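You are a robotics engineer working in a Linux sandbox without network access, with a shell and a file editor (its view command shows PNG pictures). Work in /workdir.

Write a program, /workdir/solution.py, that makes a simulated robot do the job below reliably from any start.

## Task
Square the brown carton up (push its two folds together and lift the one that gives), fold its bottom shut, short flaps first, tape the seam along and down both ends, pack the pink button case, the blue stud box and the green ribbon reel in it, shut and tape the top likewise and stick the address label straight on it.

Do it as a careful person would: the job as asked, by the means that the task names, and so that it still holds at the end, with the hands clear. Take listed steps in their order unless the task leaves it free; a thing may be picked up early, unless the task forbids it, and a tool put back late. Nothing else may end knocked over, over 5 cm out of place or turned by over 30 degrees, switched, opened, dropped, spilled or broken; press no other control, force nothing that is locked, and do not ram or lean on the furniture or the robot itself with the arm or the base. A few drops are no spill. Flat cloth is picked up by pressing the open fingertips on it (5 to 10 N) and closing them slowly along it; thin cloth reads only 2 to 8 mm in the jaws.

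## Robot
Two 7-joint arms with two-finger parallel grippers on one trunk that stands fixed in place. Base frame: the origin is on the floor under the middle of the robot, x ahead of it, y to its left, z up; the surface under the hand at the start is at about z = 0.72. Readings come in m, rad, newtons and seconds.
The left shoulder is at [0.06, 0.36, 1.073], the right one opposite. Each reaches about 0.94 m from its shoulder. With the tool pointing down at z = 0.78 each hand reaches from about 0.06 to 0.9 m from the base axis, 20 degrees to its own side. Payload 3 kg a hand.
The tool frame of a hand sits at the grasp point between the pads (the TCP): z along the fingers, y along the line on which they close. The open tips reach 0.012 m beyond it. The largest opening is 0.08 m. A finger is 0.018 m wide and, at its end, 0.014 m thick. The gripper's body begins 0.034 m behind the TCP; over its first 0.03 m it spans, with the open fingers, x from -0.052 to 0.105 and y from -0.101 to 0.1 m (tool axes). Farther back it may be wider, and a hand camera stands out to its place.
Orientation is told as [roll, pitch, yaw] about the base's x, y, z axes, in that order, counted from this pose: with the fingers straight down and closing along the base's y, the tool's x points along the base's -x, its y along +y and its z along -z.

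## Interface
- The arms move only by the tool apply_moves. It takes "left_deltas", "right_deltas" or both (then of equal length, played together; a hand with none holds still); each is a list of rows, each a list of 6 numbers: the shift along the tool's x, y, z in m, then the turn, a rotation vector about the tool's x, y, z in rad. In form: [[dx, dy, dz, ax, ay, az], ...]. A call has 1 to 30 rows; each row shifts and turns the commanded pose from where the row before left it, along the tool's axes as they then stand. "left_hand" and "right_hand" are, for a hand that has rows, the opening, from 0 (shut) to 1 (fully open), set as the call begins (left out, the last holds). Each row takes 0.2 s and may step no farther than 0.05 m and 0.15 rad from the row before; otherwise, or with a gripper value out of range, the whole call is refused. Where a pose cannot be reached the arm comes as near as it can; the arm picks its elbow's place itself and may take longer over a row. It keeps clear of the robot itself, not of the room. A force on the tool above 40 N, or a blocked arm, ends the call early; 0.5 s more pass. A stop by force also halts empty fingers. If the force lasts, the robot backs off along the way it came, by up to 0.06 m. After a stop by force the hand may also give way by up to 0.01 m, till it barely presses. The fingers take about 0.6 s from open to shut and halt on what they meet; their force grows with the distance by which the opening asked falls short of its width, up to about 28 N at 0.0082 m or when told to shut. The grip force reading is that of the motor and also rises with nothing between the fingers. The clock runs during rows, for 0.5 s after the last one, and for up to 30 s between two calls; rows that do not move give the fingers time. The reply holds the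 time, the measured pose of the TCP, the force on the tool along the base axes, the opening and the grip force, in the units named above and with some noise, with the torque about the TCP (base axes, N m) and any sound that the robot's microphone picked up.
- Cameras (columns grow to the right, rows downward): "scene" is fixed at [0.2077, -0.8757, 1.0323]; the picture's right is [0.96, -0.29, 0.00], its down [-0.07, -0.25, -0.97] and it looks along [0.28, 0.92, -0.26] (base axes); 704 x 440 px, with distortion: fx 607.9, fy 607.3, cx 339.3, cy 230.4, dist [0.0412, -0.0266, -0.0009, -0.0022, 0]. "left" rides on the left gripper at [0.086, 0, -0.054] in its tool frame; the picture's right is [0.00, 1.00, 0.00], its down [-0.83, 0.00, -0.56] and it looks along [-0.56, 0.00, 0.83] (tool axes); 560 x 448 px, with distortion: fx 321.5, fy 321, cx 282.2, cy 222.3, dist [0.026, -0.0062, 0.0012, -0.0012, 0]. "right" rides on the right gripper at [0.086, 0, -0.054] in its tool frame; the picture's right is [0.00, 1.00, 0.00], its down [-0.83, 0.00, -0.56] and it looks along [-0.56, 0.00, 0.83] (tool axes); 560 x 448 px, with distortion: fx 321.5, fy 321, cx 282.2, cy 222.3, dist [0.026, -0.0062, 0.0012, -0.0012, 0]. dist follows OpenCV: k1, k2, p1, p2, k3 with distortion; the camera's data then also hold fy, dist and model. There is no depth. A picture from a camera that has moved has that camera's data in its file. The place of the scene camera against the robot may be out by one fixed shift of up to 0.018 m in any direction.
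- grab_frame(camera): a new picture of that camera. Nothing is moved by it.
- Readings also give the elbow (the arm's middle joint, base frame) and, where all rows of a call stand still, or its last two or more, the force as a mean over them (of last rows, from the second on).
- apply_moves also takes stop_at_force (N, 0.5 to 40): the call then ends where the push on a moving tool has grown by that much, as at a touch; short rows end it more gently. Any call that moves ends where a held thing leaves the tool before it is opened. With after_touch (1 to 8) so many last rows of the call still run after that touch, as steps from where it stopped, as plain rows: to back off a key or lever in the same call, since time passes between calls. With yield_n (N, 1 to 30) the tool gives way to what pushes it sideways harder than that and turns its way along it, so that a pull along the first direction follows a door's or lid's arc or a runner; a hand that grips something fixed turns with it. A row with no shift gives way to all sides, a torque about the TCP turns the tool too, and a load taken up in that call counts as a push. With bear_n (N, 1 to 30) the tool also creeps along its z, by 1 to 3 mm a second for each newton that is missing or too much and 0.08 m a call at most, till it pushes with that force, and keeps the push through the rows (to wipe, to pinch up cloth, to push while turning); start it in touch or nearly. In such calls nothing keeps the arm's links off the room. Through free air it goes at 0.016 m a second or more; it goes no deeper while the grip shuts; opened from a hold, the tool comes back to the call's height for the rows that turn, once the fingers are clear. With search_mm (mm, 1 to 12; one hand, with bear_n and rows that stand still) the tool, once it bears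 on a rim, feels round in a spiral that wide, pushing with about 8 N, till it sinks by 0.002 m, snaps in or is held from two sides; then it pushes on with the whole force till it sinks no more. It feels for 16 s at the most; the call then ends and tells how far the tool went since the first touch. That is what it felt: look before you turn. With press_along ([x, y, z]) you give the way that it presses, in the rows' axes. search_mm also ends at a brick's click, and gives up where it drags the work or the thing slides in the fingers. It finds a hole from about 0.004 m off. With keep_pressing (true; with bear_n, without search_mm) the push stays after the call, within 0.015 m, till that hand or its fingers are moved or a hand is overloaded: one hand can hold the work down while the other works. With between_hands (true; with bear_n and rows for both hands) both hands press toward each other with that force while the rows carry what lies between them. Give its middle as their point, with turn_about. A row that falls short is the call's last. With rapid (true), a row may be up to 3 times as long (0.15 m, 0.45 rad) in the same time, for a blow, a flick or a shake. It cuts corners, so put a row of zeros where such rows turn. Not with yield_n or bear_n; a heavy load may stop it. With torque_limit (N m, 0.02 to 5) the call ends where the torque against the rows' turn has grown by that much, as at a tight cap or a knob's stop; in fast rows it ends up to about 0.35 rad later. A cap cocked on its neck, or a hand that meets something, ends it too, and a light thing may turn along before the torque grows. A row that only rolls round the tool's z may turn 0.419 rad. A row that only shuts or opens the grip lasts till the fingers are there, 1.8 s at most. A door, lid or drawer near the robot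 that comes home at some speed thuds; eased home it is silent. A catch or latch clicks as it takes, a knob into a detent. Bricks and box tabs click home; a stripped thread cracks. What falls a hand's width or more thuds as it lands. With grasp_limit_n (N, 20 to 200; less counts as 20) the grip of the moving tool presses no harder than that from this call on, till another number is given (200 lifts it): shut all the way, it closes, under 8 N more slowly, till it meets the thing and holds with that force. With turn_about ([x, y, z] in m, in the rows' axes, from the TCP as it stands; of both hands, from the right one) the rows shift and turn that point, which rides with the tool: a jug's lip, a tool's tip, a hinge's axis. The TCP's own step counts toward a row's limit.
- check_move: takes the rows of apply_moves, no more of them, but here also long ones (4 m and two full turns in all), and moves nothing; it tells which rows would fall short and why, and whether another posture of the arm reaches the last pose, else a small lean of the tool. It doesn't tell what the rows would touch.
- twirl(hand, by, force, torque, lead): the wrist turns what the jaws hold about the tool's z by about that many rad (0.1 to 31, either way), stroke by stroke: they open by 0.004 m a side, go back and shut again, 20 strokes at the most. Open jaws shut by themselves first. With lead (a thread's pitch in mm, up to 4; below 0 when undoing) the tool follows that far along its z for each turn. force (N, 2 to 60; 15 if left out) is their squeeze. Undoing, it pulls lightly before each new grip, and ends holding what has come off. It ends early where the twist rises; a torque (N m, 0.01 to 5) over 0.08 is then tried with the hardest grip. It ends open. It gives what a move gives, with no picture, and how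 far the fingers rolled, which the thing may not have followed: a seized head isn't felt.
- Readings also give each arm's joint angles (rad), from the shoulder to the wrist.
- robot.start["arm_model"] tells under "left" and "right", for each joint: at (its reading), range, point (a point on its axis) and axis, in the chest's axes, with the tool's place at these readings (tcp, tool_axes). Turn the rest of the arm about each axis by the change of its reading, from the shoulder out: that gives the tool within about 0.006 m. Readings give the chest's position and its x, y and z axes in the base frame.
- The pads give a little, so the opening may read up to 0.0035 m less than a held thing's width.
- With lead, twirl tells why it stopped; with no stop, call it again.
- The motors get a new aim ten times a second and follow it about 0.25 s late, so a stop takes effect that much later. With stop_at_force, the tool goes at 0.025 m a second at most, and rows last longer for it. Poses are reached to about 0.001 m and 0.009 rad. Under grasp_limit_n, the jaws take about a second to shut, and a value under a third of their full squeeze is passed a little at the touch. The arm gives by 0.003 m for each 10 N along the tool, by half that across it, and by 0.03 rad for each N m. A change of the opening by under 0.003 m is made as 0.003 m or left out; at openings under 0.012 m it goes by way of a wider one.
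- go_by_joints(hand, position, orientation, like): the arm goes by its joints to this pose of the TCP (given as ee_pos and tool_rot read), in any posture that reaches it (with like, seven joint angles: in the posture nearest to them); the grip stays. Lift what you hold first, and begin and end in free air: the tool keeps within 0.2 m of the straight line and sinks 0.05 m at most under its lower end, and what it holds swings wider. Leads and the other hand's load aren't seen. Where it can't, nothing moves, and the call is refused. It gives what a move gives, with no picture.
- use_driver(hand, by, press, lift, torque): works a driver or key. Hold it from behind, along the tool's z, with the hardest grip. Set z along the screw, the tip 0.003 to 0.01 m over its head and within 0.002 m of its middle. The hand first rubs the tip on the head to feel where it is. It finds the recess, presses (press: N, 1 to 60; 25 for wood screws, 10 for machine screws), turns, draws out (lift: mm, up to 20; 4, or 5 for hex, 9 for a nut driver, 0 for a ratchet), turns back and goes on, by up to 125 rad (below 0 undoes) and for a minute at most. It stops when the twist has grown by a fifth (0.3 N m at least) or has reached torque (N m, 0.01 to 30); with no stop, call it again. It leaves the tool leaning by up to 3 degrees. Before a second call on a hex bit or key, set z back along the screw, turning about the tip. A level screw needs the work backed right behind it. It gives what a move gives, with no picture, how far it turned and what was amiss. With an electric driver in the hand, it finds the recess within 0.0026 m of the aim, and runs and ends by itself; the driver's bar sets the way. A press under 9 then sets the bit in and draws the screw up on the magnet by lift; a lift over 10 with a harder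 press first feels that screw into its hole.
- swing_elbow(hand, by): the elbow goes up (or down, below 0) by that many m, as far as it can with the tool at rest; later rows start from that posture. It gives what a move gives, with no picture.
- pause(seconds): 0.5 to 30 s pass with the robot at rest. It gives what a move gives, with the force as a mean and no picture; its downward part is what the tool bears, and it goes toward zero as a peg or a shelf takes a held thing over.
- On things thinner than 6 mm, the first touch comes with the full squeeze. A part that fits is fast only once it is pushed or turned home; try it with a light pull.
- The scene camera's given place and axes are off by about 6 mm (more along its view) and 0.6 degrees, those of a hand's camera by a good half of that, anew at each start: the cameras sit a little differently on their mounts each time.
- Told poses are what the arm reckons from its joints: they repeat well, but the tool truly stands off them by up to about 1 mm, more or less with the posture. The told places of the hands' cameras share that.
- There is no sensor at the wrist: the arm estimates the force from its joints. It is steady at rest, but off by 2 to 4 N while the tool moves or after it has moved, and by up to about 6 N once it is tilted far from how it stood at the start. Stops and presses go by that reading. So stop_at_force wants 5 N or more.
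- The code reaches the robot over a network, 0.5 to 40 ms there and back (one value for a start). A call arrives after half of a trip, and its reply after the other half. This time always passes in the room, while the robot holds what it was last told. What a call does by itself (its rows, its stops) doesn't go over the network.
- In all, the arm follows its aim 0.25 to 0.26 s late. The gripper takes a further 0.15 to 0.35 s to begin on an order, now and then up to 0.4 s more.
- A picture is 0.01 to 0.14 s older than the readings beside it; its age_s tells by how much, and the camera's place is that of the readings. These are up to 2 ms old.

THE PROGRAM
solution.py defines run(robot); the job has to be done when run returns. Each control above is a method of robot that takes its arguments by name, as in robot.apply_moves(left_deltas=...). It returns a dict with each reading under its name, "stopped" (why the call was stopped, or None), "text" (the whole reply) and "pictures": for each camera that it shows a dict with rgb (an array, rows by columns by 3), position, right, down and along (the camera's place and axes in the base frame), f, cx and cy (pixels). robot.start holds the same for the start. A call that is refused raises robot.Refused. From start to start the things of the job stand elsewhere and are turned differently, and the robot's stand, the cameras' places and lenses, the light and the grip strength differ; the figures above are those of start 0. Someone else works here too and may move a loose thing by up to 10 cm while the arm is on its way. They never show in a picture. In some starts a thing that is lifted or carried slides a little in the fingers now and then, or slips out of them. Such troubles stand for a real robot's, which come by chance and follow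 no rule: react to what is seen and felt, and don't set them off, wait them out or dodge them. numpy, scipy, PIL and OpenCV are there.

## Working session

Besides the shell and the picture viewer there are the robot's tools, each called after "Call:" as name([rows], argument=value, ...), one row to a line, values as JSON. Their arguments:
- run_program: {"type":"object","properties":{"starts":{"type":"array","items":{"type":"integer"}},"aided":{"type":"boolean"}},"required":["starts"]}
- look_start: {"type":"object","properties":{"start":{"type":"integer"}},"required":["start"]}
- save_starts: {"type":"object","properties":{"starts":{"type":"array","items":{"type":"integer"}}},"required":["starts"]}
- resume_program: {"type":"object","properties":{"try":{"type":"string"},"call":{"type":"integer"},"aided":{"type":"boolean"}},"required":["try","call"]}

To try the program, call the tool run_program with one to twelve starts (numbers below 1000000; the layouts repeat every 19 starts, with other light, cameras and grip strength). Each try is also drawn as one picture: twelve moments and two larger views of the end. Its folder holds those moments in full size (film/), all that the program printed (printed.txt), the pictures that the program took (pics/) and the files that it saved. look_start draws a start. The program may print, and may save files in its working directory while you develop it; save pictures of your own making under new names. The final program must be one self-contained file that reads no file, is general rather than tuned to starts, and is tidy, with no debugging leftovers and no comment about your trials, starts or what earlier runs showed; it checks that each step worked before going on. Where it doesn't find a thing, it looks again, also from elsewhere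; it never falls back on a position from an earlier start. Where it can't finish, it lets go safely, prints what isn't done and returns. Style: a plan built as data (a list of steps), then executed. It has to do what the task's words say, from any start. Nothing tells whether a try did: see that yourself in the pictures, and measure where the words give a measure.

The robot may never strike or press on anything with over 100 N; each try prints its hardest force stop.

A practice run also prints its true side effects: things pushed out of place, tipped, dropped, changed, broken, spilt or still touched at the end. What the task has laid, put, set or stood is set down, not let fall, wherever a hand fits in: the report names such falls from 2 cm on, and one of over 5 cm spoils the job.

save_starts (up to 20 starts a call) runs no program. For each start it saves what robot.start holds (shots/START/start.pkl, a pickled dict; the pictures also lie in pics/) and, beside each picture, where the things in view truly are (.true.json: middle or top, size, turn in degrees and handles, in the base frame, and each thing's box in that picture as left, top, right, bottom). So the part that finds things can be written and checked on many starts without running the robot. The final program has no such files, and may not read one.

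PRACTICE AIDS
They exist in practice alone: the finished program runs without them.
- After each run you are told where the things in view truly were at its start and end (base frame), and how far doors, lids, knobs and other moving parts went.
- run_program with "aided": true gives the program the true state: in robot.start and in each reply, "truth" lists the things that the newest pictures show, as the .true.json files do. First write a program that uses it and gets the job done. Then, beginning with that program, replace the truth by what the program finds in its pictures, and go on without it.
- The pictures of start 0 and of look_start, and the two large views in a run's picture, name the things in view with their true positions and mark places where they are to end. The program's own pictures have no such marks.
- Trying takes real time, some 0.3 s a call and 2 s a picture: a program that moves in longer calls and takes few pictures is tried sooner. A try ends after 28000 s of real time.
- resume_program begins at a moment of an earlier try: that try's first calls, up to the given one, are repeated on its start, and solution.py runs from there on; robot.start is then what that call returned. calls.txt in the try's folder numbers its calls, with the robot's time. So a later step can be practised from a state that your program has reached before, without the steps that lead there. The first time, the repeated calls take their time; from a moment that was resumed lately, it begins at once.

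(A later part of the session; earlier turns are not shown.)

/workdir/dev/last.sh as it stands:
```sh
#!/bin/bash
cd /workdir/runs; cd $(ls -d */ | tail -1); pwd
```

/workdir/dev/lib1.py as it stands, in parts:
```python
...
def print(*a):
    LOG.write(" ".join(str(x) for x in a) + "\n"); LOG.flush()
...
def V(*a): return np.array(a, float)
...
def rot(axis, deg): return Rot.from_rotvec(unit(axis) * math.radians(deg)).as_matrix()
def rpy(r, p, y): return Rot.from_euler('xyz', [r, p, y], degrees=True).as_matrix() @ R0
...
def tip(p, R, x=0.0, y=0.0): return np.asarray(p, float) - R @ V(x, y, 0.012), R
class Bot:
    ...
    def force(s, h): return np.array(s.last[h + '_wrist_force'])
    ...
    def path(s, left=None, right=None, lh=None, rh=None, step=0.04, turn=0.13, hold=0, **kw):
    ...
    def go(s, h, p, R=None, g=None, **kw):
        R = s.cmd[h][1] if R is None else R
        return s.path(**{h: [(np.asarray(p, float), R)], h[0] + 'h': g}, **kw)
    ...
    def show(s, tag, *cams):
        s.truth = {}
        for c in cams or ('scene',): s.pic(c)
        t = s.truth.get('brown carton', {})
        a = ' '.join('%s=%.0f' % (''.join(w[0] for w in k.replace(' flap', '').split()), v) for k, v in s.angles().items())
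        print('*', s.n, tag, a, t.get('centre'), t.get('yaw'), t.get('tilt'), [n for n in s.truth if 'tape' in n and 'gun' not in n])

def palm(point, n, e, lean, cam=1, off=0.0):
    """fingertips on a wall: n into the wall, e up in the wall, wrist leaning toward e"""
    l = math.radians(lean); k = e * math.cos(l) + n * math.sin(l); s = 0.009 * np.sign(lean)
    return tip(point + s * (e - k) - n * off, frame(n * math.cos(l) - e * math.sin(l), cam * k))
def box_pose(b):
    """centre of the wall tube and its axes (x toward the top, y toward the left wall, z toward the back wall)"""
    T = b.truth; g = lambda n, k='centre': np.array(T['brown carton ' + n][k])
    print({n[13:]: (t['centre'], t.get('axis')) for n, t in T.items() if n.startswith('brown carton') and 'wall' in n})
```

Call:
run_program(starts=[8], aided=true)

```text
start 8: the program ran to its end; ended at 74 s after 42 calls; force stops 1, the hardest at 40 N; side effects: carton left is still touched; picture: runs/021_start8/film.png
truly, at the start (base frame, m): brown carton middle [0.363, -0.041, 0.722], turned -88.0 degrees; pink button case middle [0.306, 0.15, 0.735], turned 86.0 degrees; brown carton inside top [0.321, -0.042, 0.793], turned -88.0 degrees; blue stud box middle [0.434, 0.137, 0.736], turned -11.0 degrees; green ribbon reel middle [0.577, -0.101, 0.734], turned -7.0 degrees; address label middle [0.553, 0.198, 0.795], turned -106.0 degrees; label feeder middle [0.578, 0.191, 0.757], turned -106.0 degrees; brown carton back top flap middle [0.452, -0.177, 0.731], turned to 0.0 degrees (shut 90.0, open 0.0); leaflet middle [0.743, -0.11, 0.853], turned -90.0 degrees; brown carton back wall middle [0.368, -0.181, 0.731], turned to 178.0 degrees (shut 90.0, open 0.0); brown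 carton front top flap middle [0.447, -0.038, 0.722], turned to 0.0 degrees (shut 90.0, open 0.0); brown carton left top flap middle [0.441, -0.003, 0.728], turned to 0.0 degrees (shut 90.0, open 0.0); red tape gun middle [0.467, -0.401, 0.749], turned 3.0 degrees; brown carton left wall middle [0.362, -0.006, 0.728], turned to 2.0 degrees (shut 90.0, open 0.0); brown carton back bottom flap middle [0.285, -0.184, 0.731], turned to 0.0 degrees (shut 90.0, open 0.0); brown carton front bottom flap middle [0.279, -0.044, 0.722], turned to 0.0 degrees (shut 90.0, open 0.0)
truly, at the end (base frame, m): brown carton middle [0.342, -0.029, 0.722], turned -106.0 degrees; pink button case middle [0.306, 0.15, 0.735], turned 86.0 degrees; brown carton inside top [0.302, -0.017, 0.793], turned -106.0 degrees; blue stud box middle [0.434, 0.137, 0.736], turned -11.0 degrees; green ribbon reel middle [0.577, -0.101, 0.734], turned -7.0 degrees; address label middle [0.553, 0.198, 0.795], turned -106.0 degrees; brown carton back top flap middle [0.383, -0.187, 0.73], turned to 0.5 degrees (shut 90.0, open 0.0); brown carton left wall middle [0.352, 0.004, 0.728], turned to 2.0 degrees (shut 90.0, open 0.0); brown carton left top flap middle [0.429, -0.018, 0.728], turned to -0.1 degrees (shut 90.0, open 0.0); brown carton back wall middle [0.303, -0.164, 0.731], turned to 178.0 degrees (shut 90.0, open 0.0); brown carton left bottom flap middle [0.275, 0.027, 0.728], turned to 0.0 degrees (shut 90.0, open 0.0); brown carton front bottom flap middle [0.262, -0.006, 0.722], turned to 0.0 degrees (shut 90.0, open 0.0); brown carton back bottom flap middle [0.223, -0.14, 0.73], turned to 0.1 degrees (shut 90.0, open 0.0); red tape gun middle [0.467, -0.401, 0.749], turned 3.0 degrees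; label feeder middle [0.578, 0.191, 0.757], turned -106.0 degrees; rubber pad middle [0.412, -0.522, 0.724], turned -90.0 degrees
truly, parts that move: brown carton back top flap turns from 90 (shut) to 0 (open) degrees: 0 at the start, 0 to 0.6 on the way, 0.5 at the end; brown carton back wall turns from 90 (shut) to 0 (open) degrees: 178 at the start, 178 to 178 on the way, 178 at the end; brown carton front top flap turns from 90 (shut) to 0 (open) degrees: 0 at the start, 0 to 0.3 on the way, 0.3 at the end; brown carton left top flap turns from 90 (shut) to 0 (open) degrees: 0 at the start, -0.1 to 0 on the way, -0.1 at the end; brown carton left wall turns from 90 (shut) to 0 (open) degrees: 2 at the start, 2 to 2 on the way, 2 at the end; brown carton back bottom flap turns from 90 (shut) to 0 (open) degrees: 0 at the start, 0 to 0.1 on the way, 0.1 at the end; brown carton front bottom flap turns from 90 (shut) to 0 (open) degrees: 0 at the start, 0 to 0 on the way, 0 at the end; brown carton left bottom flap turns from 90 (shut) to 0 (open) degrees: 0 at the start, 0 to 0 on the way, 0 at the end
```

```bash
cd /workdir; d=$(bash dev/last.sh); cut -c1-200 $d/log.txt
```

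```text
  [2] l p=0.390 0.039 0.740 e=-0.1 -0.7 7.1 0.4d F=-4.0 3.6 20.8 g=0.0
  [4] r p=0.385 -0.200 0.745 e=-0.4 -0.1 6.0 0.2d F=-2.0 -2.5 17.9 g=0.0
  [5] r p=0.385 -0.183 0.745 e=-0.2 -3.5 6.2 0.3d F=0.4 -12.7 17.6 g=0.0
  [6] r p=0.386 -0.214 0.745 e=1.0 5.5 6.1 0.4d F=1.6 11.0 16.0 g=0.0
  [7] r p=0.403 -0.203 0.745 e=-2.1 -3.5 6.2 0.3d F=-6.2 -13.4 19.4 g=0.0
  [8] r p=0.369 -0.200 0.745 e=3.9 0.4 6.0 0.7d F=9.7 -3.3 14.6 g=0.0
flat [[0.4, -12.7, 17.6], [1.6, 11.0, 16.0], [-6.2, -13.4, 19.4], [9.7, -3.3, 14.6]]
   free [-0.1 -0.5 -0.6]
* 10 flat bb=0 bt=0 bw=178 fb=0 ft=0 lb=0 lt=0 lw=2 [0.358, -0.039, 0.722] -92.0 0 []
  [12] r p=0.384 -0.196 0.746 e=-1.2 0.0 5.5 0.3d F=-2.0 -2.4 22.3 g=0.0
  [13] r p=0.385 -0.180 0.747 e=0.3 -4.2 5.7 0.6d F=0.1 -12.3 18.2 g=0.0
  [14] r p=0.385 -0.210 0.747 e=-0.3 5.1 5.9 0.6d F=0.1 12.4 19.9 g=0.0
  [15] r p=0.403 -0.201 0.747 e=-2.0 -4.9 5.6 0.7d F=-7.6 -11.6 20.2 g=0.0
  [16] r p=0.369 -0.198 0.747 e=4.1 -1.9 5.7 0.7d F=9.8 -5.2 17.5 g=0.0
edge20 [[0.1, -12.3, 18.2], [0.1, 12.4, 19.9], [-7.6, -11.6, 20.2], [9.8, -5.2, 17.5]]
   free [ 1.6 -0.9 -0.3]
* 18 edge20 bb=0 bt=0 bw=178 fb=0 ft=0 lb=0 lt=0 lw=2 [0.353, -0.036, 0.722] -96.0 0 []
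  [20] r p=0.384 -0.201 0.747 e=-0.8 -0.4 5.5 0.2d F=2.0 2.1 20.1 g=0.0
  STOP 21 stopped in row 5 (right hand): the force on the tool passed its limit at 40 N (the reading
  [22] r p=0.384 -0.214 0.746 e=-1.3 6.5 4.6 1.0d F=3.9 16.7 22.4 g=0.0
  [23] r p=0.404 -0.206 0.747 e=-0.8 -5.5 5.1 0.6d F=-4.9 -13.8 21.4 g=0.0
  [24] r p=0.369 -0.203 0.746 e=3.9 -2.4 4.9 0.7d F=11.2 -5.8 20.2 g=0.0
edge45 [[1.0, -0.9, 1.7], [3.9, 16.7, 22.4], [-4.9, -13.8, 21.4], [11.2, -5.8, 20.2]]
   free [ 2.5 -0.2  0.9]
* 26 edge45 bb=0 bt=0 bw=178 fb=0 ft=0 lb=0 lt=-0 lw=2 [0.35, -0.03, 0.722] -100.0 0 []
  [28] r p=0.385 -0.195 0.746 e=0.0 0.5 5.1 0.2d F=-1.0 -0.3 21.2 g=0.0324
  [29] r p=0.386 -0.179 0.746 e=1.0 -3.3 5.5 0.5d F=-0.7 -11.7 18.5 g=0.032
  [30] r p=0.385 -0.211 0.746 e=0.2 4.1 4.8 0.5d F=0.7 12.3 18.9 g=0.032
  [31] r p=0.404 -0.200 0.746 e=-0.8 -4.2 5.2 0.5d F=-3.8 -12.6 18.4 g=0.0324
  [32] r p=0.369 -0.196 0.746 e=3.9 -0.8 5.1 0.3d F=9.3 -1.0 17.1 g=0.0308
edge20open [[-0.7, -11.7, 18.5], [0.7, 12.3, 18.9], [-3.8, -12.6, 18.4], [9.3, -1.0, 17.1]]
   free [ 0.7 -1.1  0.6]
* 34 edge20open bb=0 bt=0 bw=178 fb=0 ft=0 lb=0 lt=-0 lw=2 [0.346, -0.025, 0.722] -104.0 0 []
  [36] r p=0.375 -0.200 0.745 e=0.2 -0.4 3.6 0.3d F=-3.2 -0.9 14.9 g=0.0
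  [37] r p=0.377 -0.185 0.746 e=2.0 -4.7 3.9 0.8d F=0.6 -14.9 15.5 g=0.0
  [38] r p=0.377 -0.216 0.746 e=2.5 3.8 4.0 1.0d F=1.2 10.9 10.8 g=0.0
  [39] r p=0.395 -0.203 0.745 e=0.3 -3.0 3.7 0.5d F=-2.8 -8.5 16.1 g=0.0
  [40] r p=0.361 -0.200 0.746 e=6.2 0.5 4.2 1.2d F=12.7 -2.4 9.6 g=0.0
side15 [[0.6, -14.9, 15.5], [1.2, 10.9, 10.8], [-2.8, -8.5, 16.1], [12.7, -2.4, 9.6]]
   free [0.1 1.8 1. ]
* 42 side15 bb=0 bt=0 bw=178 fb=0 ft=0 lb=0 lt=-0 lw=2 [0.342, -0.029, 0.722] -106.0 0 []
```

```bash
cd /workdir/dev; cat > e7.py <<'EOF'
def run(robot):
    b = Bot(robot, (19, 62))
    c0 = V(0.364, -0.1035, 0.7935); R0c = rot(Z, 2.2)
    a, s, ph = 0, 0.02, 0
    def both(c, R, off):
        e = R @ rot(Y, ph) @ Z
        return [palm(c + R @ V(a, sg * 0.1085, s), -sg * R[:, 1], e, 20, 1, off) for sg in (1, -1)]
    def seq(L): return dict(left=[x[0] for x in L], right=[x[1] for x in L])
    up = lambda d: V(0, 0, d)
    b.path(**seq([both(c0, R0c, 0.015)]))
    for off in (-0.002, -0.004, -0.007):
        b.path(**seq([both(c0, R0c, off)]), step=0.002, hold=1); b.show(off, 'left', 'right'); box_pose(b)
    for h in (0.01, 0.03):
        b.path(**seq([both(c0 + up(h), R0c, -0.007)]), step=0.003, hold=4); b.show(h, 'left', 'right', 'scene'); box_pose(b)
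EOF
cat lib1.py e7.py > ../solution.py
```

```text
(no output)
```

Call:
resume_program(try="019_start8", call=62, aided=true)

```text
start 8: the program ran to its end; ended at 84 s after 18 calls; force stops 0; side effects: carton right is still touched; carton left is still touched; picture: runs/022_start8/film.png
truly, at the start (base frame, m): brown carton middle [0.363, -0.041, 0.722], turned -88.0 degrees; pink button case middle [0.306, 0.15, 0.735], turned 86.0 degrees; brown carton inside top [0.321, -0.042, 0.793], turned -88.0 degrees; blue stud box middle [0.434, 0.137, 0.736], turned -11.0 degrees; green ribbon reel middle [0.577, -0.101, 0.734], turned -7.0 degrees; address label middle [0.553, 0.198, 0.795], turned -106.0 degrees; label feeder middle [0.578, 0.191, 0.757], turned -106.0 degrees; brown carton back top flap middle [0.452, -0.177, 0.731], turned to 0.0 degrees (shut 90.0, open 0.0); leaflet middle [0.743, -0.11, 0.853], turned -90.0 degrees; brown carton back wall middle [0.368, -0.181, 0.731], turned to 178.0 degrees (shut 90.0, open 0.0); brown carton front top flap middle [0.447, -0.038, 0.722], turned to 0.0 degrees (shut 90.0, open 0.0); brown carton left top flap middle [0.441, -0.003, 0.728], turned to 0.0 degrees (shut 90.0, open 0.0); red tape gun middle [0.467, -0.401, 0.749], turned 3.0 degrees; brown carton left wall middle [0.362, -0.006, 0.728], turned to 2.0 degrees (shut 90.0, open 0.0); brown carton back bottom flap middle [0.285, -0.184, 0.731], turned to 0.0 degrees (shut 90.0, open 0.0); brown carton front bottom flap middle [0.279, -0.044, 0.722], turned to 0.0 degrees (shut 90.0, open 0.0)
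truly, at the end (base frame, m): brown carton middle [0.363, -0.073, 0.74], turned -88.0 degrees; pink button case middle [0.301, 0.167, 0.735], turned 93.0 degrees; blue stud box middle [0.436, 0.146, 0.736], turned -21.0 degrees; green ribbon reel middle [0.577, -0.101, 0.734], turned -7.0 degrees; address label middle [0.553, 0.198, 0.795], turned -106.0 degrees; brown carton right wall middle [0.368, -0.197, 0.827], turned to 64.6 degrees (shut 90.0, open 0.0); brown carton left wall middle [0.36, 0.014, 0.792], turned to 64.6 degrees (shut 90.0, open 0.0); brown carton right bottom flap middle [0.288, -0.199, 0.826], turned to -0.0 degrees (shut 90.0, open 0.0); brown carton right top flap middle [0.448, -0.194, 0.826], turned to -0.0 degrees (shut 90.0, open 0.0); brown carton left bottom flap middle [0.28, 0.011, 0.792], turned to -0.0 degrees (shut 90.0, open 0.0); brown carton left top flap middle [0.44, 0.017, 0.792], turned to -0.0 degrees (shut 90.0, open 0.0); brown carton back wall middle [0.365, -0.11, 0.878], turned to 115.4 degrees (shut 90.0, open 0.0); brown carton back bottom flap middle [0.281, -0.113, 0.878], turned to 0.0 degrees (shut 90.0, open 0.0); brown carton back top flap middle [0.448, -0.107, 0.878], turned to 0.0 degrees (shut 90.0, open 0.0); brown carton front bottom flap middle [0.279, -0.076, 0.74], turned to 0.1 degrees (shut 90.0, open 0.0); brown carton front top flap middle [0.447, -0.07, 0.74], turned to 0.2 degrees (shut 90.0, open 0.0)
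truly, parts that move: brown carton back top flap turns from 90 (shut) to 0 (open) degrees: 0 at the start, 0 to 0 on the way, 0 at the end; brown carton back wall turns from 90 (shut) to 0 (open) degrees: 178 at the start, 93.7 to 178 on the way, 115.4 at the end; brown carton front top flap turns from 90 (shut) to 0 (open) degrees: 0 at the start, 0 to 0.2 on the way, 0.2 at the end; brown carton left top flap turns from 90 (shut) to 0 (open) degrees: 0 at the start, 0 to 0 on the way, -0 at the end; brown carton left wall turns from 90 (shut) to 0 (open) degrees: 2 at the start, 2 to 86.3 on the way, 64.6 at the end; brown carton back bottom flap turns from 90 (shut) to 0 (open) degrees: 0 at the start, 0 to 0 on the way, 0 at the end; brown carton front bottom flap turns from 90 (shut) to 0 (open) degrees: 0 at the start, 0 to 0.1 on the way, 0.1 at the end; brown carton right wall turns from 90 (shut) to 0 (open) degrees: 86.3 at the start, 64.6 to 86.3 on the way, 64.6 at the end
```

```bash
cd /workdir; d=$(bash dev/last.sh); cut -c1-230 $d/log.txt
```

```text
  [63] l p=0.360 0.034 0.818 e=1.3 -0.1 0.2 0.3d F=3.4 -2.5 -0.6 g=0.032
  [63] r p=0.369 -0.242 0.817 e=0.2 -0.7 -0.9 0.3d F=3.4 1.8 2.6 g=0.032
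  [64] l p=0.360 0.020 0.818 e=0.9 2.8 -0.6 0.2d F=4.0 2.8 2.2 g=0.032
  [64] r p=0.369 -0.226 0.818 e=0.2 -1.8 -0.4 0.2d F=2.6 -4.4 2.1 g=0.032
* 66 -0.002 bb=0 bt=0 bw=94 fb=0 ft=0 lb=-0 lt=-0 lw=86 rb=-0 rt=-0 rw=86 [0.364, -0.097, 0.722] -88.0 0 []
{'left wall': ([0.36, 0.006, 0.794], [-1.0, -0.04, 0.0]), 'right wall': ([0.369, -0.208, 0.794], [-1.0, -0.04, 0.0]), 'back wall': ([0.365, -0.105, 0.865], [-1.0, -0.04, 0.0])}
  [67] l p=0.360 0.016 0.817 e=0.6 1.1 -0.7 0.3d F=3.9 -0.8 3.0 g=0.032
  [67] r p=0.369 -0.222 0.818 e=0.2 -0.0 -0.5 0.2d F=2.5 -1.6 2.2 g=0.032
* 69 -0.004 bb=0 bt=0 bw=109 fb=0 ft=0 lb=-0 lt=-0 lw=71 rb=-0 rt=-0 rw=71 [0.364, -0.089, 0.738] -88.0 9 []
{'right wall': ([0.368, -0.206, 0.824], [-1.0, -0.04, 0.0]), 'left wall': ([0.36, 0.005, 0.793], [-1.0, -0.04, 0.0]), 'back wall': ([0.365, -0.112, 0.879], [-1.0, -0.04, 0.0])}
  [70] l p=0.360 0.013 0.817 e=0.3 0.8 -0.7 0.3d F=3.7 -0.8 1.1 g=0.032
  [70] r p=0.368 -0.220 0.818 e=-0.1 -0.3 -0.5 0.2d F=3.8 -1.0 1.1 g=0.032
* 72 -0.007 bb=0 bt=0 bw=114 fb=0 ft=0 lb=-0 lt=-0 lw=66 rb=-0 rt=-0 rw=66 [0.364, -0.087, 0.744] -88.0 12 []
{'right wall': ([0.368, -0.206, 0.836], [-1.0, -0.04, 0.0]), 'left wall': ([0.36, 0.003, 0.792], [-1.0, -0.04, 0.0]), 'back wall': ([0.365, -0.116, 0.884], [-1.0, -0.04, 0.0])}
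  [73] l p=0.360 0.013 0.828 e=0.4 0.6 -0.6 0.3d F=2.6 -1.0 0.3 g=0.032
  [73] r p=0.369 -0.219 0.827 e=0.3 0.1 -1.0 0.2d F=3.0 -0.2 0.7 g=0.032
* 76 0.01 bb=0 bt=0 bw=115 fb=0 ft=0 lb=-0 lt=-0 lw=65 rb=-0 rt=-0 rw=65 [0.364, -0.081, 0.741] -88.0 11 []
{'right wall': ([0.368, -0.203, 0.83], [-1.0, -0.04, 0.0]), 'left wall': ([0.36, 0.007, 0.792], [-1.0, -0.04, 0.0]), 'back wall': ([0.365, -0.115, 0.881], [-1.0, -0.04, 0.0])}
  [77] l p=0.360 0.014 0.847 e=0.3 1.3 -1.1 0.3d F=1.8 -2.2 0.9 g=0.032
  [77] r p=0.369 -0.220 0.847 e=0.3 -0.7 -1.2 0.2d F=2.5 0.5 1.1 g=0.032
* 80 0.03 bb=0 bt=0 bw=115 fb=0 ft=0 lb=-0 lt=-0 lw=65 rb=-0 rt=-0 rw=65 [0.363, -0.073, 0.74] -88.0 10 []
{'right wall': ([0.368, -0.197, 0.827], [-1.0, -0.04, 0.0]), 'left wall': ([0.36, 0.014, 0.792], [-1.0, -0.04, 0.0]), 'back wall': ([0.365, -0.11, 0.878], [-1.0, -0.04, 0.0])}
```

```bash
cd /workdir/dev; cat > e8.py <<'EOF'
def run(robot):
    b = Bot(robot); b.quiet = True
    top = 0.7325
    Rl = rpy(0, 0, 0)
    b.path(left=[tip(V(0.39, -0.0, 0.85), Rl)], right=[tip(V(0.385, -0.26, 0.85), rpy(0, 0, 0))], lh=0, rh=0.0)
    def test(h, name, p, R, x, g):
        b.path(**{h: [tip(p + Z * 0.01, R, x)], h[0] + 'h': g}, hold=4)
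        b.path(**{h: [tip(p - Z * 0.006, R, x)]}, step=0.003, hold=2)
        out = []
        for d in (Y * 0.012, -Y * 0.012, Y * 0):
            b.path(**{h: [tip(p - Z * 0.006 + d, R, x)]}, step=0.004)
            out.append(b.force(h)); b.show(name, 'scene')
        print(name, np.array(out).round(1).tolist())
        b.path(**{h: [tip(p + Z * 0.01, R, x)]}, hold=1)
    test('left', 'leftwall flat', V(0.375, -0.01, 0.73), Rl, 0, 0)
    test('left', 'leftwall edge', V(0.375, -0.01, 0.73), rot(X, -20) @ rpy(0, 0, -90), 0.009, 0.4)
    b.go('left', V(0.45, 0.15, 0.95))
    test('right', 'back +x', V(0.385, -0.17, 0.7325), rot(X, -20) @ rpy(0, 0, -90), 0.009, 0.4)
EOF
cat lib1.py e8.py > ../solution.py
```

```text
(no output)
```

Call:
run_program(starts=[8], aided=true)

```text
start 8: the program ran to its end; ended at 36 s after 29 calls; force stops 0; side effects: none; picture: runs/023_start8/film.png
truly, at the start (base frame, m): brown carton middle [0.363, -0.041, 0.722], turned -88.0 degrees; pink button case middle [0.306, 0.15, 0.735], turned 86.0 degrees; brown carton inside top [0.321, -0.042, 0.793], turned -88.0 degrees; blue stud box middle [0.434, 0.137, 0.736], turned -11.0 degrees; green ribbon reel middle [0.577, -0.101, 0.734], turned -7.0 degrees; address label middle [0.553, 0.198, 0.795], turned -106.0 degrees; label feeder middle [0.578, 0.191, 0.757], turned -106.0 degrees; brown carton back top flap middle [0.452, -0.177, 0.731], turned to 0.0 degrees (shut 90.0, open 0.0); leaflet middle [0.743, -0.11, 0.853], turned -90.0 degrees; brown carton back wall middle [0.368, -0.181, 0.731], turned to 178.0 degrees (shut 90.0, open 0.0); brown carton front top flap middle [0.447, -0.038, 0.722], turned to 0.0 degrees (shut 90.0, open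 0.0); brown carton left top flap middle [0.441, -0.003, 0.728], turned to 0.0 degrees (shut 90.0, open 0.0); red tape gun middle [0.467, -0.401, 0.749], turned 3.0 degrees; brown carton left wall middle [0.362, -0.006, 0.728], turned to 2.0 degrees (shut 90.0, open 0.0); brown carton back bottom flap middle [0.285, -0.184, 0.731], turned to 0.0 degrees (shut 90.0, open 0.0); brown carton front bottom flap middle [0.279, -0.044, 0.722], turned to 0.0 degrees (shut 90.0, open 0.0)
truly, at the end (base frame, m): brown carton middle [0.364, -0.048, 0.722], turned -87.0 degrees; pink button case middle [0.306, 0.15, 0.735], turned 86.0 degrees; blue stud box middle [0.434, 0.137, 0.736], turned -11.0 degrees; green ribbon reel middle [0.577, -0.101, 0.734], turned -7.0 degrees; address label middle [0.553, 0.198, 0.795], turned -106.0 degrees; brown carton back wall middle [0.371, -0.187, 0.731], turned to 178.0 degrees (shut 90.0, open 0.0); brown carton back top flap middle [0.455, -0.183, 0.731], turned to 0.0 degrees (shut 90.0, open 0.0); brown carton back bottom flap middle [0.287, -0.192, 0.731], turned to 0.0 degrees (shut 90.0, open 0.0); brown carton front top flap middle [0.448, -0.044, 0.722], turned to 0.1 degrees (shut 90.0, open 0.0); brown carton front bottom flap middle [0.28, -0.052, 0.722], turned to 0.1 degrees (shut 90.0, open 0.0); brown carton left wall middle [0.362, -0.013, 0.728], turned to 2.0 degrees (shut 90.0, open 0.0); brown carton left top flap middle [0.442, -0.009, 0.728], turned to 0.0 degrees (shut 90.0, open 0.0); brown carton left bottom flap middle [0.283, -0.017, 0.728], turned to 0.0 degrees (shut 90.0, open 0.0); label feeder middle [0.578, 0.191, 0.757], turned -106.0 degrees; red tape gun middle [0.467, -0.401, 0.749], turned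 3.0 degrees; rubber pad middle [0.412, -0.522, 0.724], turned -90.0 degrees
truly, parts that move: brown carton back top flap turns from 90 (shut) to 0 (open) degrees: 0 at the start, 0 to 0 on the way, 0 at the end; brown carton back wall turns from 90 (shut) to 0 (open) degrees: 178 at the start, 178 to 178 on the way, 178 at the end; brown carton front top flap turns from 90 (shut) to 0 (open) degrees: 0 at the start, 0 to 0.1 on the way, 0.1 at the end; brown carton left top flap turns from 90 (shut) to 0 (open) degrees: 0 at the start, 0 to 0 on the way, 0 at the end; brown carton left wall turns from 90 (shut) to 0 (open) degrees: 2 at the start, 2 to 2 on the way, 2 at the end; brown carton back bottom flap turns from 90 (shut) to 0 (open) degrees: 0 at the start, 0 to 0 on the way, 0 at the end; brown carton front bottom flap turns from 90 (shut) to 0 (open) degrees: 0 at the start, 0 to 0.1 on the way, 0.1 at the end; brown carton left bottom flap turns from 90 (shut) to 0 (open) degrees: 0 at the start, 0 to 0 on the way, 0 at the end
```

```bash
cd /workdir; d=$(bash dev/last.sh); cut -c1-200 $d/log.txt
```

```text
  [3] l p=0.375 -0.010 0.742 e=0.1 -0.1 6.0 0.2d F=-1.3 3.9 18.8 g=0.0
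  [4] l p=0.376 -0.003 0.742 e=0.8 -4.6 6.3 0.9d F=0.3 -7.4 13.8 g=0.0
* 5 leftwall flat bb=0 bt=0 bw=178 ft=0 lb=0 lt=0 lw=2 [0.364, -0.034, 0.722] -88.0 0 []
  [6] l p=0.377 -0.021 0.742 e=2.0 1.0 6.2 0.4d F=1.3 3.3 15.9 g=0.0
* 7 leftwall flat bb=0 bt=0 bw=178 ft=0 lb=0 lt=0 lw=2 [0.365, -0.052, 0.722] -88.0 0 []
  [8] l p=0.376 -0.015 0.742 e=1.4 -4.7 6.1 0.9d F=1.4 -8.1 13.3 g=0.0
* 9 leftwall flat bb=0 bt=0 bw=178 ft=0 lb=0 lt=0 lw=2 [0.364, -0.046, 0.722] -88.0 0 []
leftwall flat [[0.3, -7.4, 13.8], [1.3, 3.3, 15.9], [1.4, -8.1, 13.3]]
  [12] l p=0.375 -0.014 0.744 e=0.2 0.1 5.9 0.3d F=0.0 -0.7 13.9 g=0.032
  [13] l p=0.375 -0.005 0.744 e=0.1 -3.0 5.8 0.7d F=2.3 -9.5 15.0 g=0.032
* 14 leftwall edge bb=0 bt=0 bw=178 fb=0 ft=0 lb=0 lt=0 lw=2 [0.364, -0.036, 0.722] -88.0 0 []
  [15] l p=0.376 -0.025 0.744 e=1.3 1.5 5.6 0.2d F=1.1 3.3 16.1 g=0.032
* 16 leftwall edge bb=0 bt=0 bw=178 fb=0 ft=0 lb=0 lt=0 lw=2 [0.365, -0.055, 0.722] -87.0 0 []
  [17] l p=0.375 -0.017 0.744 e=0.4 -2.3 5.5 0.7d F=1.5 -7.3 15.0 g=0.032
* 18 leftwall edge bb=0 bt=0 bw=178 fb=0 ft=0 lb=0 lt=0 lw=2 [0.364, -0.048, 0.722] -87.0 0 []
leftwall edge [[2.3, -9.5, 15.0], [1.1, 3.3, 16.1], [1.5, -7.3, 15.0]]
  [22] r p=0.385 -0.175 0.746 e=-0.2 -0.6 5.0 0.4d F=-3.7 -1.9 19.0 g=0.032 q=1.59 0.62 -0.78 2.59 0.54 0.40 1.90
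  [23] r p=0.385 -0.164 0.746 e=0.2 -1.7 5.1 0.3d F=-0.3 -7.8 17.6 g=0.032
* 24 back +x bt=0 bw=178 fb=0 ft=0 lb=0 lt=0 lw=2 [0.364, -0.036, 0.725] -87.0 2 []
  [25] r p=0.385 -0.183 0.746 e=0.4 3.5 5.1 0.6d F=0.7 8.0 13.6 g=0.032
* 26 back +x bt=0 bw=178 fb=0 ft=0 lb=0 lt=0 lw=2 [0.364, -0.054, 0.725] -87.0 2 []
  [27] r p=0.385 -0.177 0.746 e=0.4 -2.2 5.2 0.2d F=-0.9 -6.7 17.5 g=0.032
* 28 back +x bt=0 bw=178 fb=0 ft=0 lb=0 lt=0 lw=2 [0.364, -0.048, 0.725] -87.0 2 []
back +x [[-0.3, -7.8, 17.6], [0.7, 8.0, 13.6], [-0.9, -6.7, 17.5]]
```

```bash
cd /workdir; ls; ls dev; ls runs; cat dev/lib1.py
```

```text
dev
pics
runs
shots
solution.py
start0
cam.py
e1.py
e2.py
e3.py
e4.py
e5.py
e6.py
e7.py
e8.py
k1.py
kin.py
last.sh
lay.py
lib0.py
lib1.py
mont.py
002_start6
003_start6
004_start8
005_start8
006_start8
007_start8
008_start8
009_start8
010_start8
011_start8
012_start8
013_start8
014_start8
015_start8
016_start8
017_start8
018_start8
019_start8
020_start8
021_start8
022_start8
023_start8
import re, math, time, json, pickle, glob
import numpy as np
import cv2
from scipy.spatial.transform import Rotation as Rot
np.set_printoptions(precision=4, suppress=True, linewidth=160)
LOG = open("log.txt", "w")
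def print(*a):
    LOG.write(" ".join(str(x) for x in a) + "\n"); LOG.flush()
R0 = np.diag([-1.0, 1.0, -1.0])
def V(*a): return np.array(a, float)
def unit(v):
    v = np.asarray(v, float); return v / np.linalg.norm(v)
def rot(axis, deg): return Rot.from_rotvec(unit(axis) * math.radians(deg)).as_matrix()
def rpy(r, p, y): return Rot.from_euler('xyz', [r, p, y], degrees=True).as_matrix() @ R0
def frame(z, x):
    z = unit(z); x = unit(np.asarray(x, float) - z * np.dot(x, z))
    return np.column_stack([x, np.cross(z, x), z])
def look(eye, target, xdir):
    """tool pose whose camera sits at eye and looks at target"""
    a = unit(np.asarray(target) - eye)
    C = frame(a, xdir)
    R = C @ rot([0, 1, 0], 34.1)
    return np.asarray(eye) - R @ V(0.086, 0, -0.054), R

X, Y, Z = np.eye(3)
LIM = np.array([[-2.862, 2.862], [-1.728, 1.728], [-2.862, 2.862], [0.105, 3.037], [-2.862, 2.862], [-0.576, 3.124], [-3.648, 2.077]])
def tip(p, R, x=0.0, y=0.0): return np.asarray(p, float) - R @ V(x, y, 0.012), R
class Bot:
    def __init__(s, robot, frm=None):
        s.r = robot; s.last = robot.start; s.n = 0; s.quiet = False
        s.cmd = {h: s.pose(h) for h in ('left', 'right')}
        s.truth = {}; s.hist = {}
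        if frm:
            s.hist = pickle.load(open(glob.glob('/workdir/runs/%03d_*/cmds.pkl' % frm[0])[0], 'rb')); s.n = frm[1]
            s.cmd = dict(s.hist[max(k for k in s.hist if k <= s.n)]); s.hist = {k: v for k, v in s.hist.items() if k <= s.n}
    def save(s):
        s.hist[s.n] = dict(s.cmd); pickle.dump(s.hist, open('cmds.pkl', 'wb'))
    def pose(s, h):
        return np.array(s.last[h + '_ee_pos'], float), Rot.from_euler('xyz', s.last[h + '_tool_rot']).as_matrix() @ R0
    def force(s, h): return np.array(s.last[h + '_wrist_force'])
    def note(s, rep):
        s.last = {**s.last, **rep}; s.n += 1
        for t in rep.get('truth', []) or []: s.truth[t['name']] = t
        return rep
    def path(s, left=None, right=None, lh=None, rh=None, step=0.04, turn=0.13, hold=0, **kw):
        ways = {h: w for h, w in (('left', left), ('right', right)) if w is not None}
        n = max(len(w) for w in ways.values())
        cur = {h: s.cmd[h] for h in ways}
        seq = {h: [] for h in ways}
        for i in range(n):
            tg = {h: w[min(i, len(w) - 1)] for h, w in ways.items()}
            k = 1
            for h in ways:
                k = max(k, math.ceil(np.linalg.norm(tg[h][0] - cur[h][0]) / step - 1e-6), math.ceil(Rot.from_matrix(cur[h][1].T @ tg[h][1]).magnitude() / turn - 1e-6))
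            for h in ways:
                rv = Rot.from_matrix(cur[h][1].T @ tg[h][1]).as_rotvec()
                for j in range(1, k + 1):
                    seq[h].append((cur[h][0] + (tg[h][0] - cur[h][0]) * j / k, cur[h][1] @ Rot.from_rotvec(rv * j / k).as_matrix()))
                cur[h] = tg[h]
        for h in ways: seq[h] += [seq[h][-1]] * hold
        N = len(next(iter(seq.values())))
        for a in range(0, N, 30):
            args = dict(kw)
            for h in ways:
                rows = []; p, R = s.cmd[h]
                for q, Q in seq[h][a:a + 30]:
                    rows.append([float(v) for v in np.r_[R.T @ (q - p), Rot.from_matrix(R.T @ Q).as_rotvec()]]); p, R = q, Q
                args[h + '_deltas'] = rows; s.cmd[h] = (p, R)
            if lh is not None and 'left' in ways: args['left_hand'] = lh
            if rh is not None and 'right' in ways: args['right_hand'] = rh
            rep = s.note(s.r.apply_moves(**args))
            if rep['stopped'] or 'bear_n' in kw or 'yield_n' in kw:
                for h in ways: s.cmd[h] = s.pose(h)
            extra = [l for l in rep['text'].split('\n') if l and 'stops so far' not in l and not re.match(r'(t|left_|right_|chest|left joints|right joints)[^:]*: [-\[\d]', l)]
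            if extra and not rep['stopped']:
                print('  TEXT', extra)
                if any('short' in l or 'reach' in l for l in extra):
                    for h in ways: s.cmd[h] = s.pose(h)
            s.save()
            if rep['stopped']:
                print('  STOP', s.n, rep['stopped'][:90]); break
        for h in ways:
            p, R = s.pose(h)
            e = p - s.cmd[h][0]; ea = Rot.from_matrix(R.T @ s.cmd[h][1]).magnitude(); q = np.array(rep[h+'_joint angles'])
            mg = np.minimum(q - LIM[:, 0], LIM[:, 1] - q)
            f = lambda v, k: ' '.join('%.*f' % (k, x) for x in v)
            if not s.quiet or np.linalg.norm(e) > 0.003: print(f"  [{s.n}] {h[0]} p={f(p,3)} e={f(e*1000,1)} {math.degrees(ea):.1f}d F={f(s.force(h),1)} g={rep[h+'_finger_gap']}" + (f" q={f(q,2)}" if mg.min() < 0.2 else ''))
        return rep
    def go(s, h, p, R=None, g=None, **kw):
        R = s.cmd[h][1] if R is None else R
        return s.path(**{h: [(np.asarray(p, float), R)], h[0] + 'h': g}, **kw)
    def grip(s, h, g, n=4, **kw):
        return s.path(**{h: [s.cmd[h]], h[0] + 'h': g}, hold=n - 1, **kw)
    def joints(s, h, p, R, like=None):
        a = dict(hand=h, position=[float(v) for v in p], orientation=[float(v) for v in Rot.from_matrix(R @ R0.T).as_euler('xyz')])
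        if like is not None: a['like'] = [float(v) for v in like]
        rep = s.note(s.r.go_by_joints(**a)); s.cmd[h] = s.pose(h); s.save()
        print(f"  [{s.n}] t={rep['t']:.1f} J {h} p={s.pose(h)[0]} q={rep[h+'_joint angles']} {rep['stopped']}")
        return rep
    def pic(s, cam):
        rep = s.note(s.r.grab_frame(camera=cam)); return rep['pictures'][cam]
    def angles(s):
        return {n[13:]: t['now'] for n, t in sorted(s.truth.items()) if n.startswith('brown') and 'now' in t}
    def show(s, tag, *cams):
        s.truth = {}
        for c in cams or ('scene',): s.pic(c)
        t = s.truth.get('brown carton', {})
        a = ' '.join('%s=%.0f' % (''.join(w[0] for w in k.replace(' flap', '').split()), v) for k, v in s.angles().items())
        print('*', s.n, tag, a, t.get('centre'), t.get('yaw'), t.get('tilt'), [n for n in s.truth if 'tape' in n and 'gun' not in n])

def palm(point, n, e, lean, cam=1, off=0.0):
    """fingertips on a wall: n into the wall, e up in the wall, wrist leaning toward e"""
    l = math.radians(lean); k = e * math.cos(l) + n * math.sin(l); s = 0.009 * np.sign(lean)
    return tip(point + s * (e - k) - n * off, frame(n * math.cos(l) - e * math.sin(l), cam * k))
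def box_pose(b):
    """centre of the wall tube and its axes (x toward the top, y toward the left wall, z toward the back wall)"""
    T = b.truth; g = lambda n, k='centre': np.array(T['brown carton ' + n][k])
    print({n[13:]: (t['centre'], t.get('axis')) for n, t in T.items() if n.startswith('brown carton') and 'wall' in n})
```

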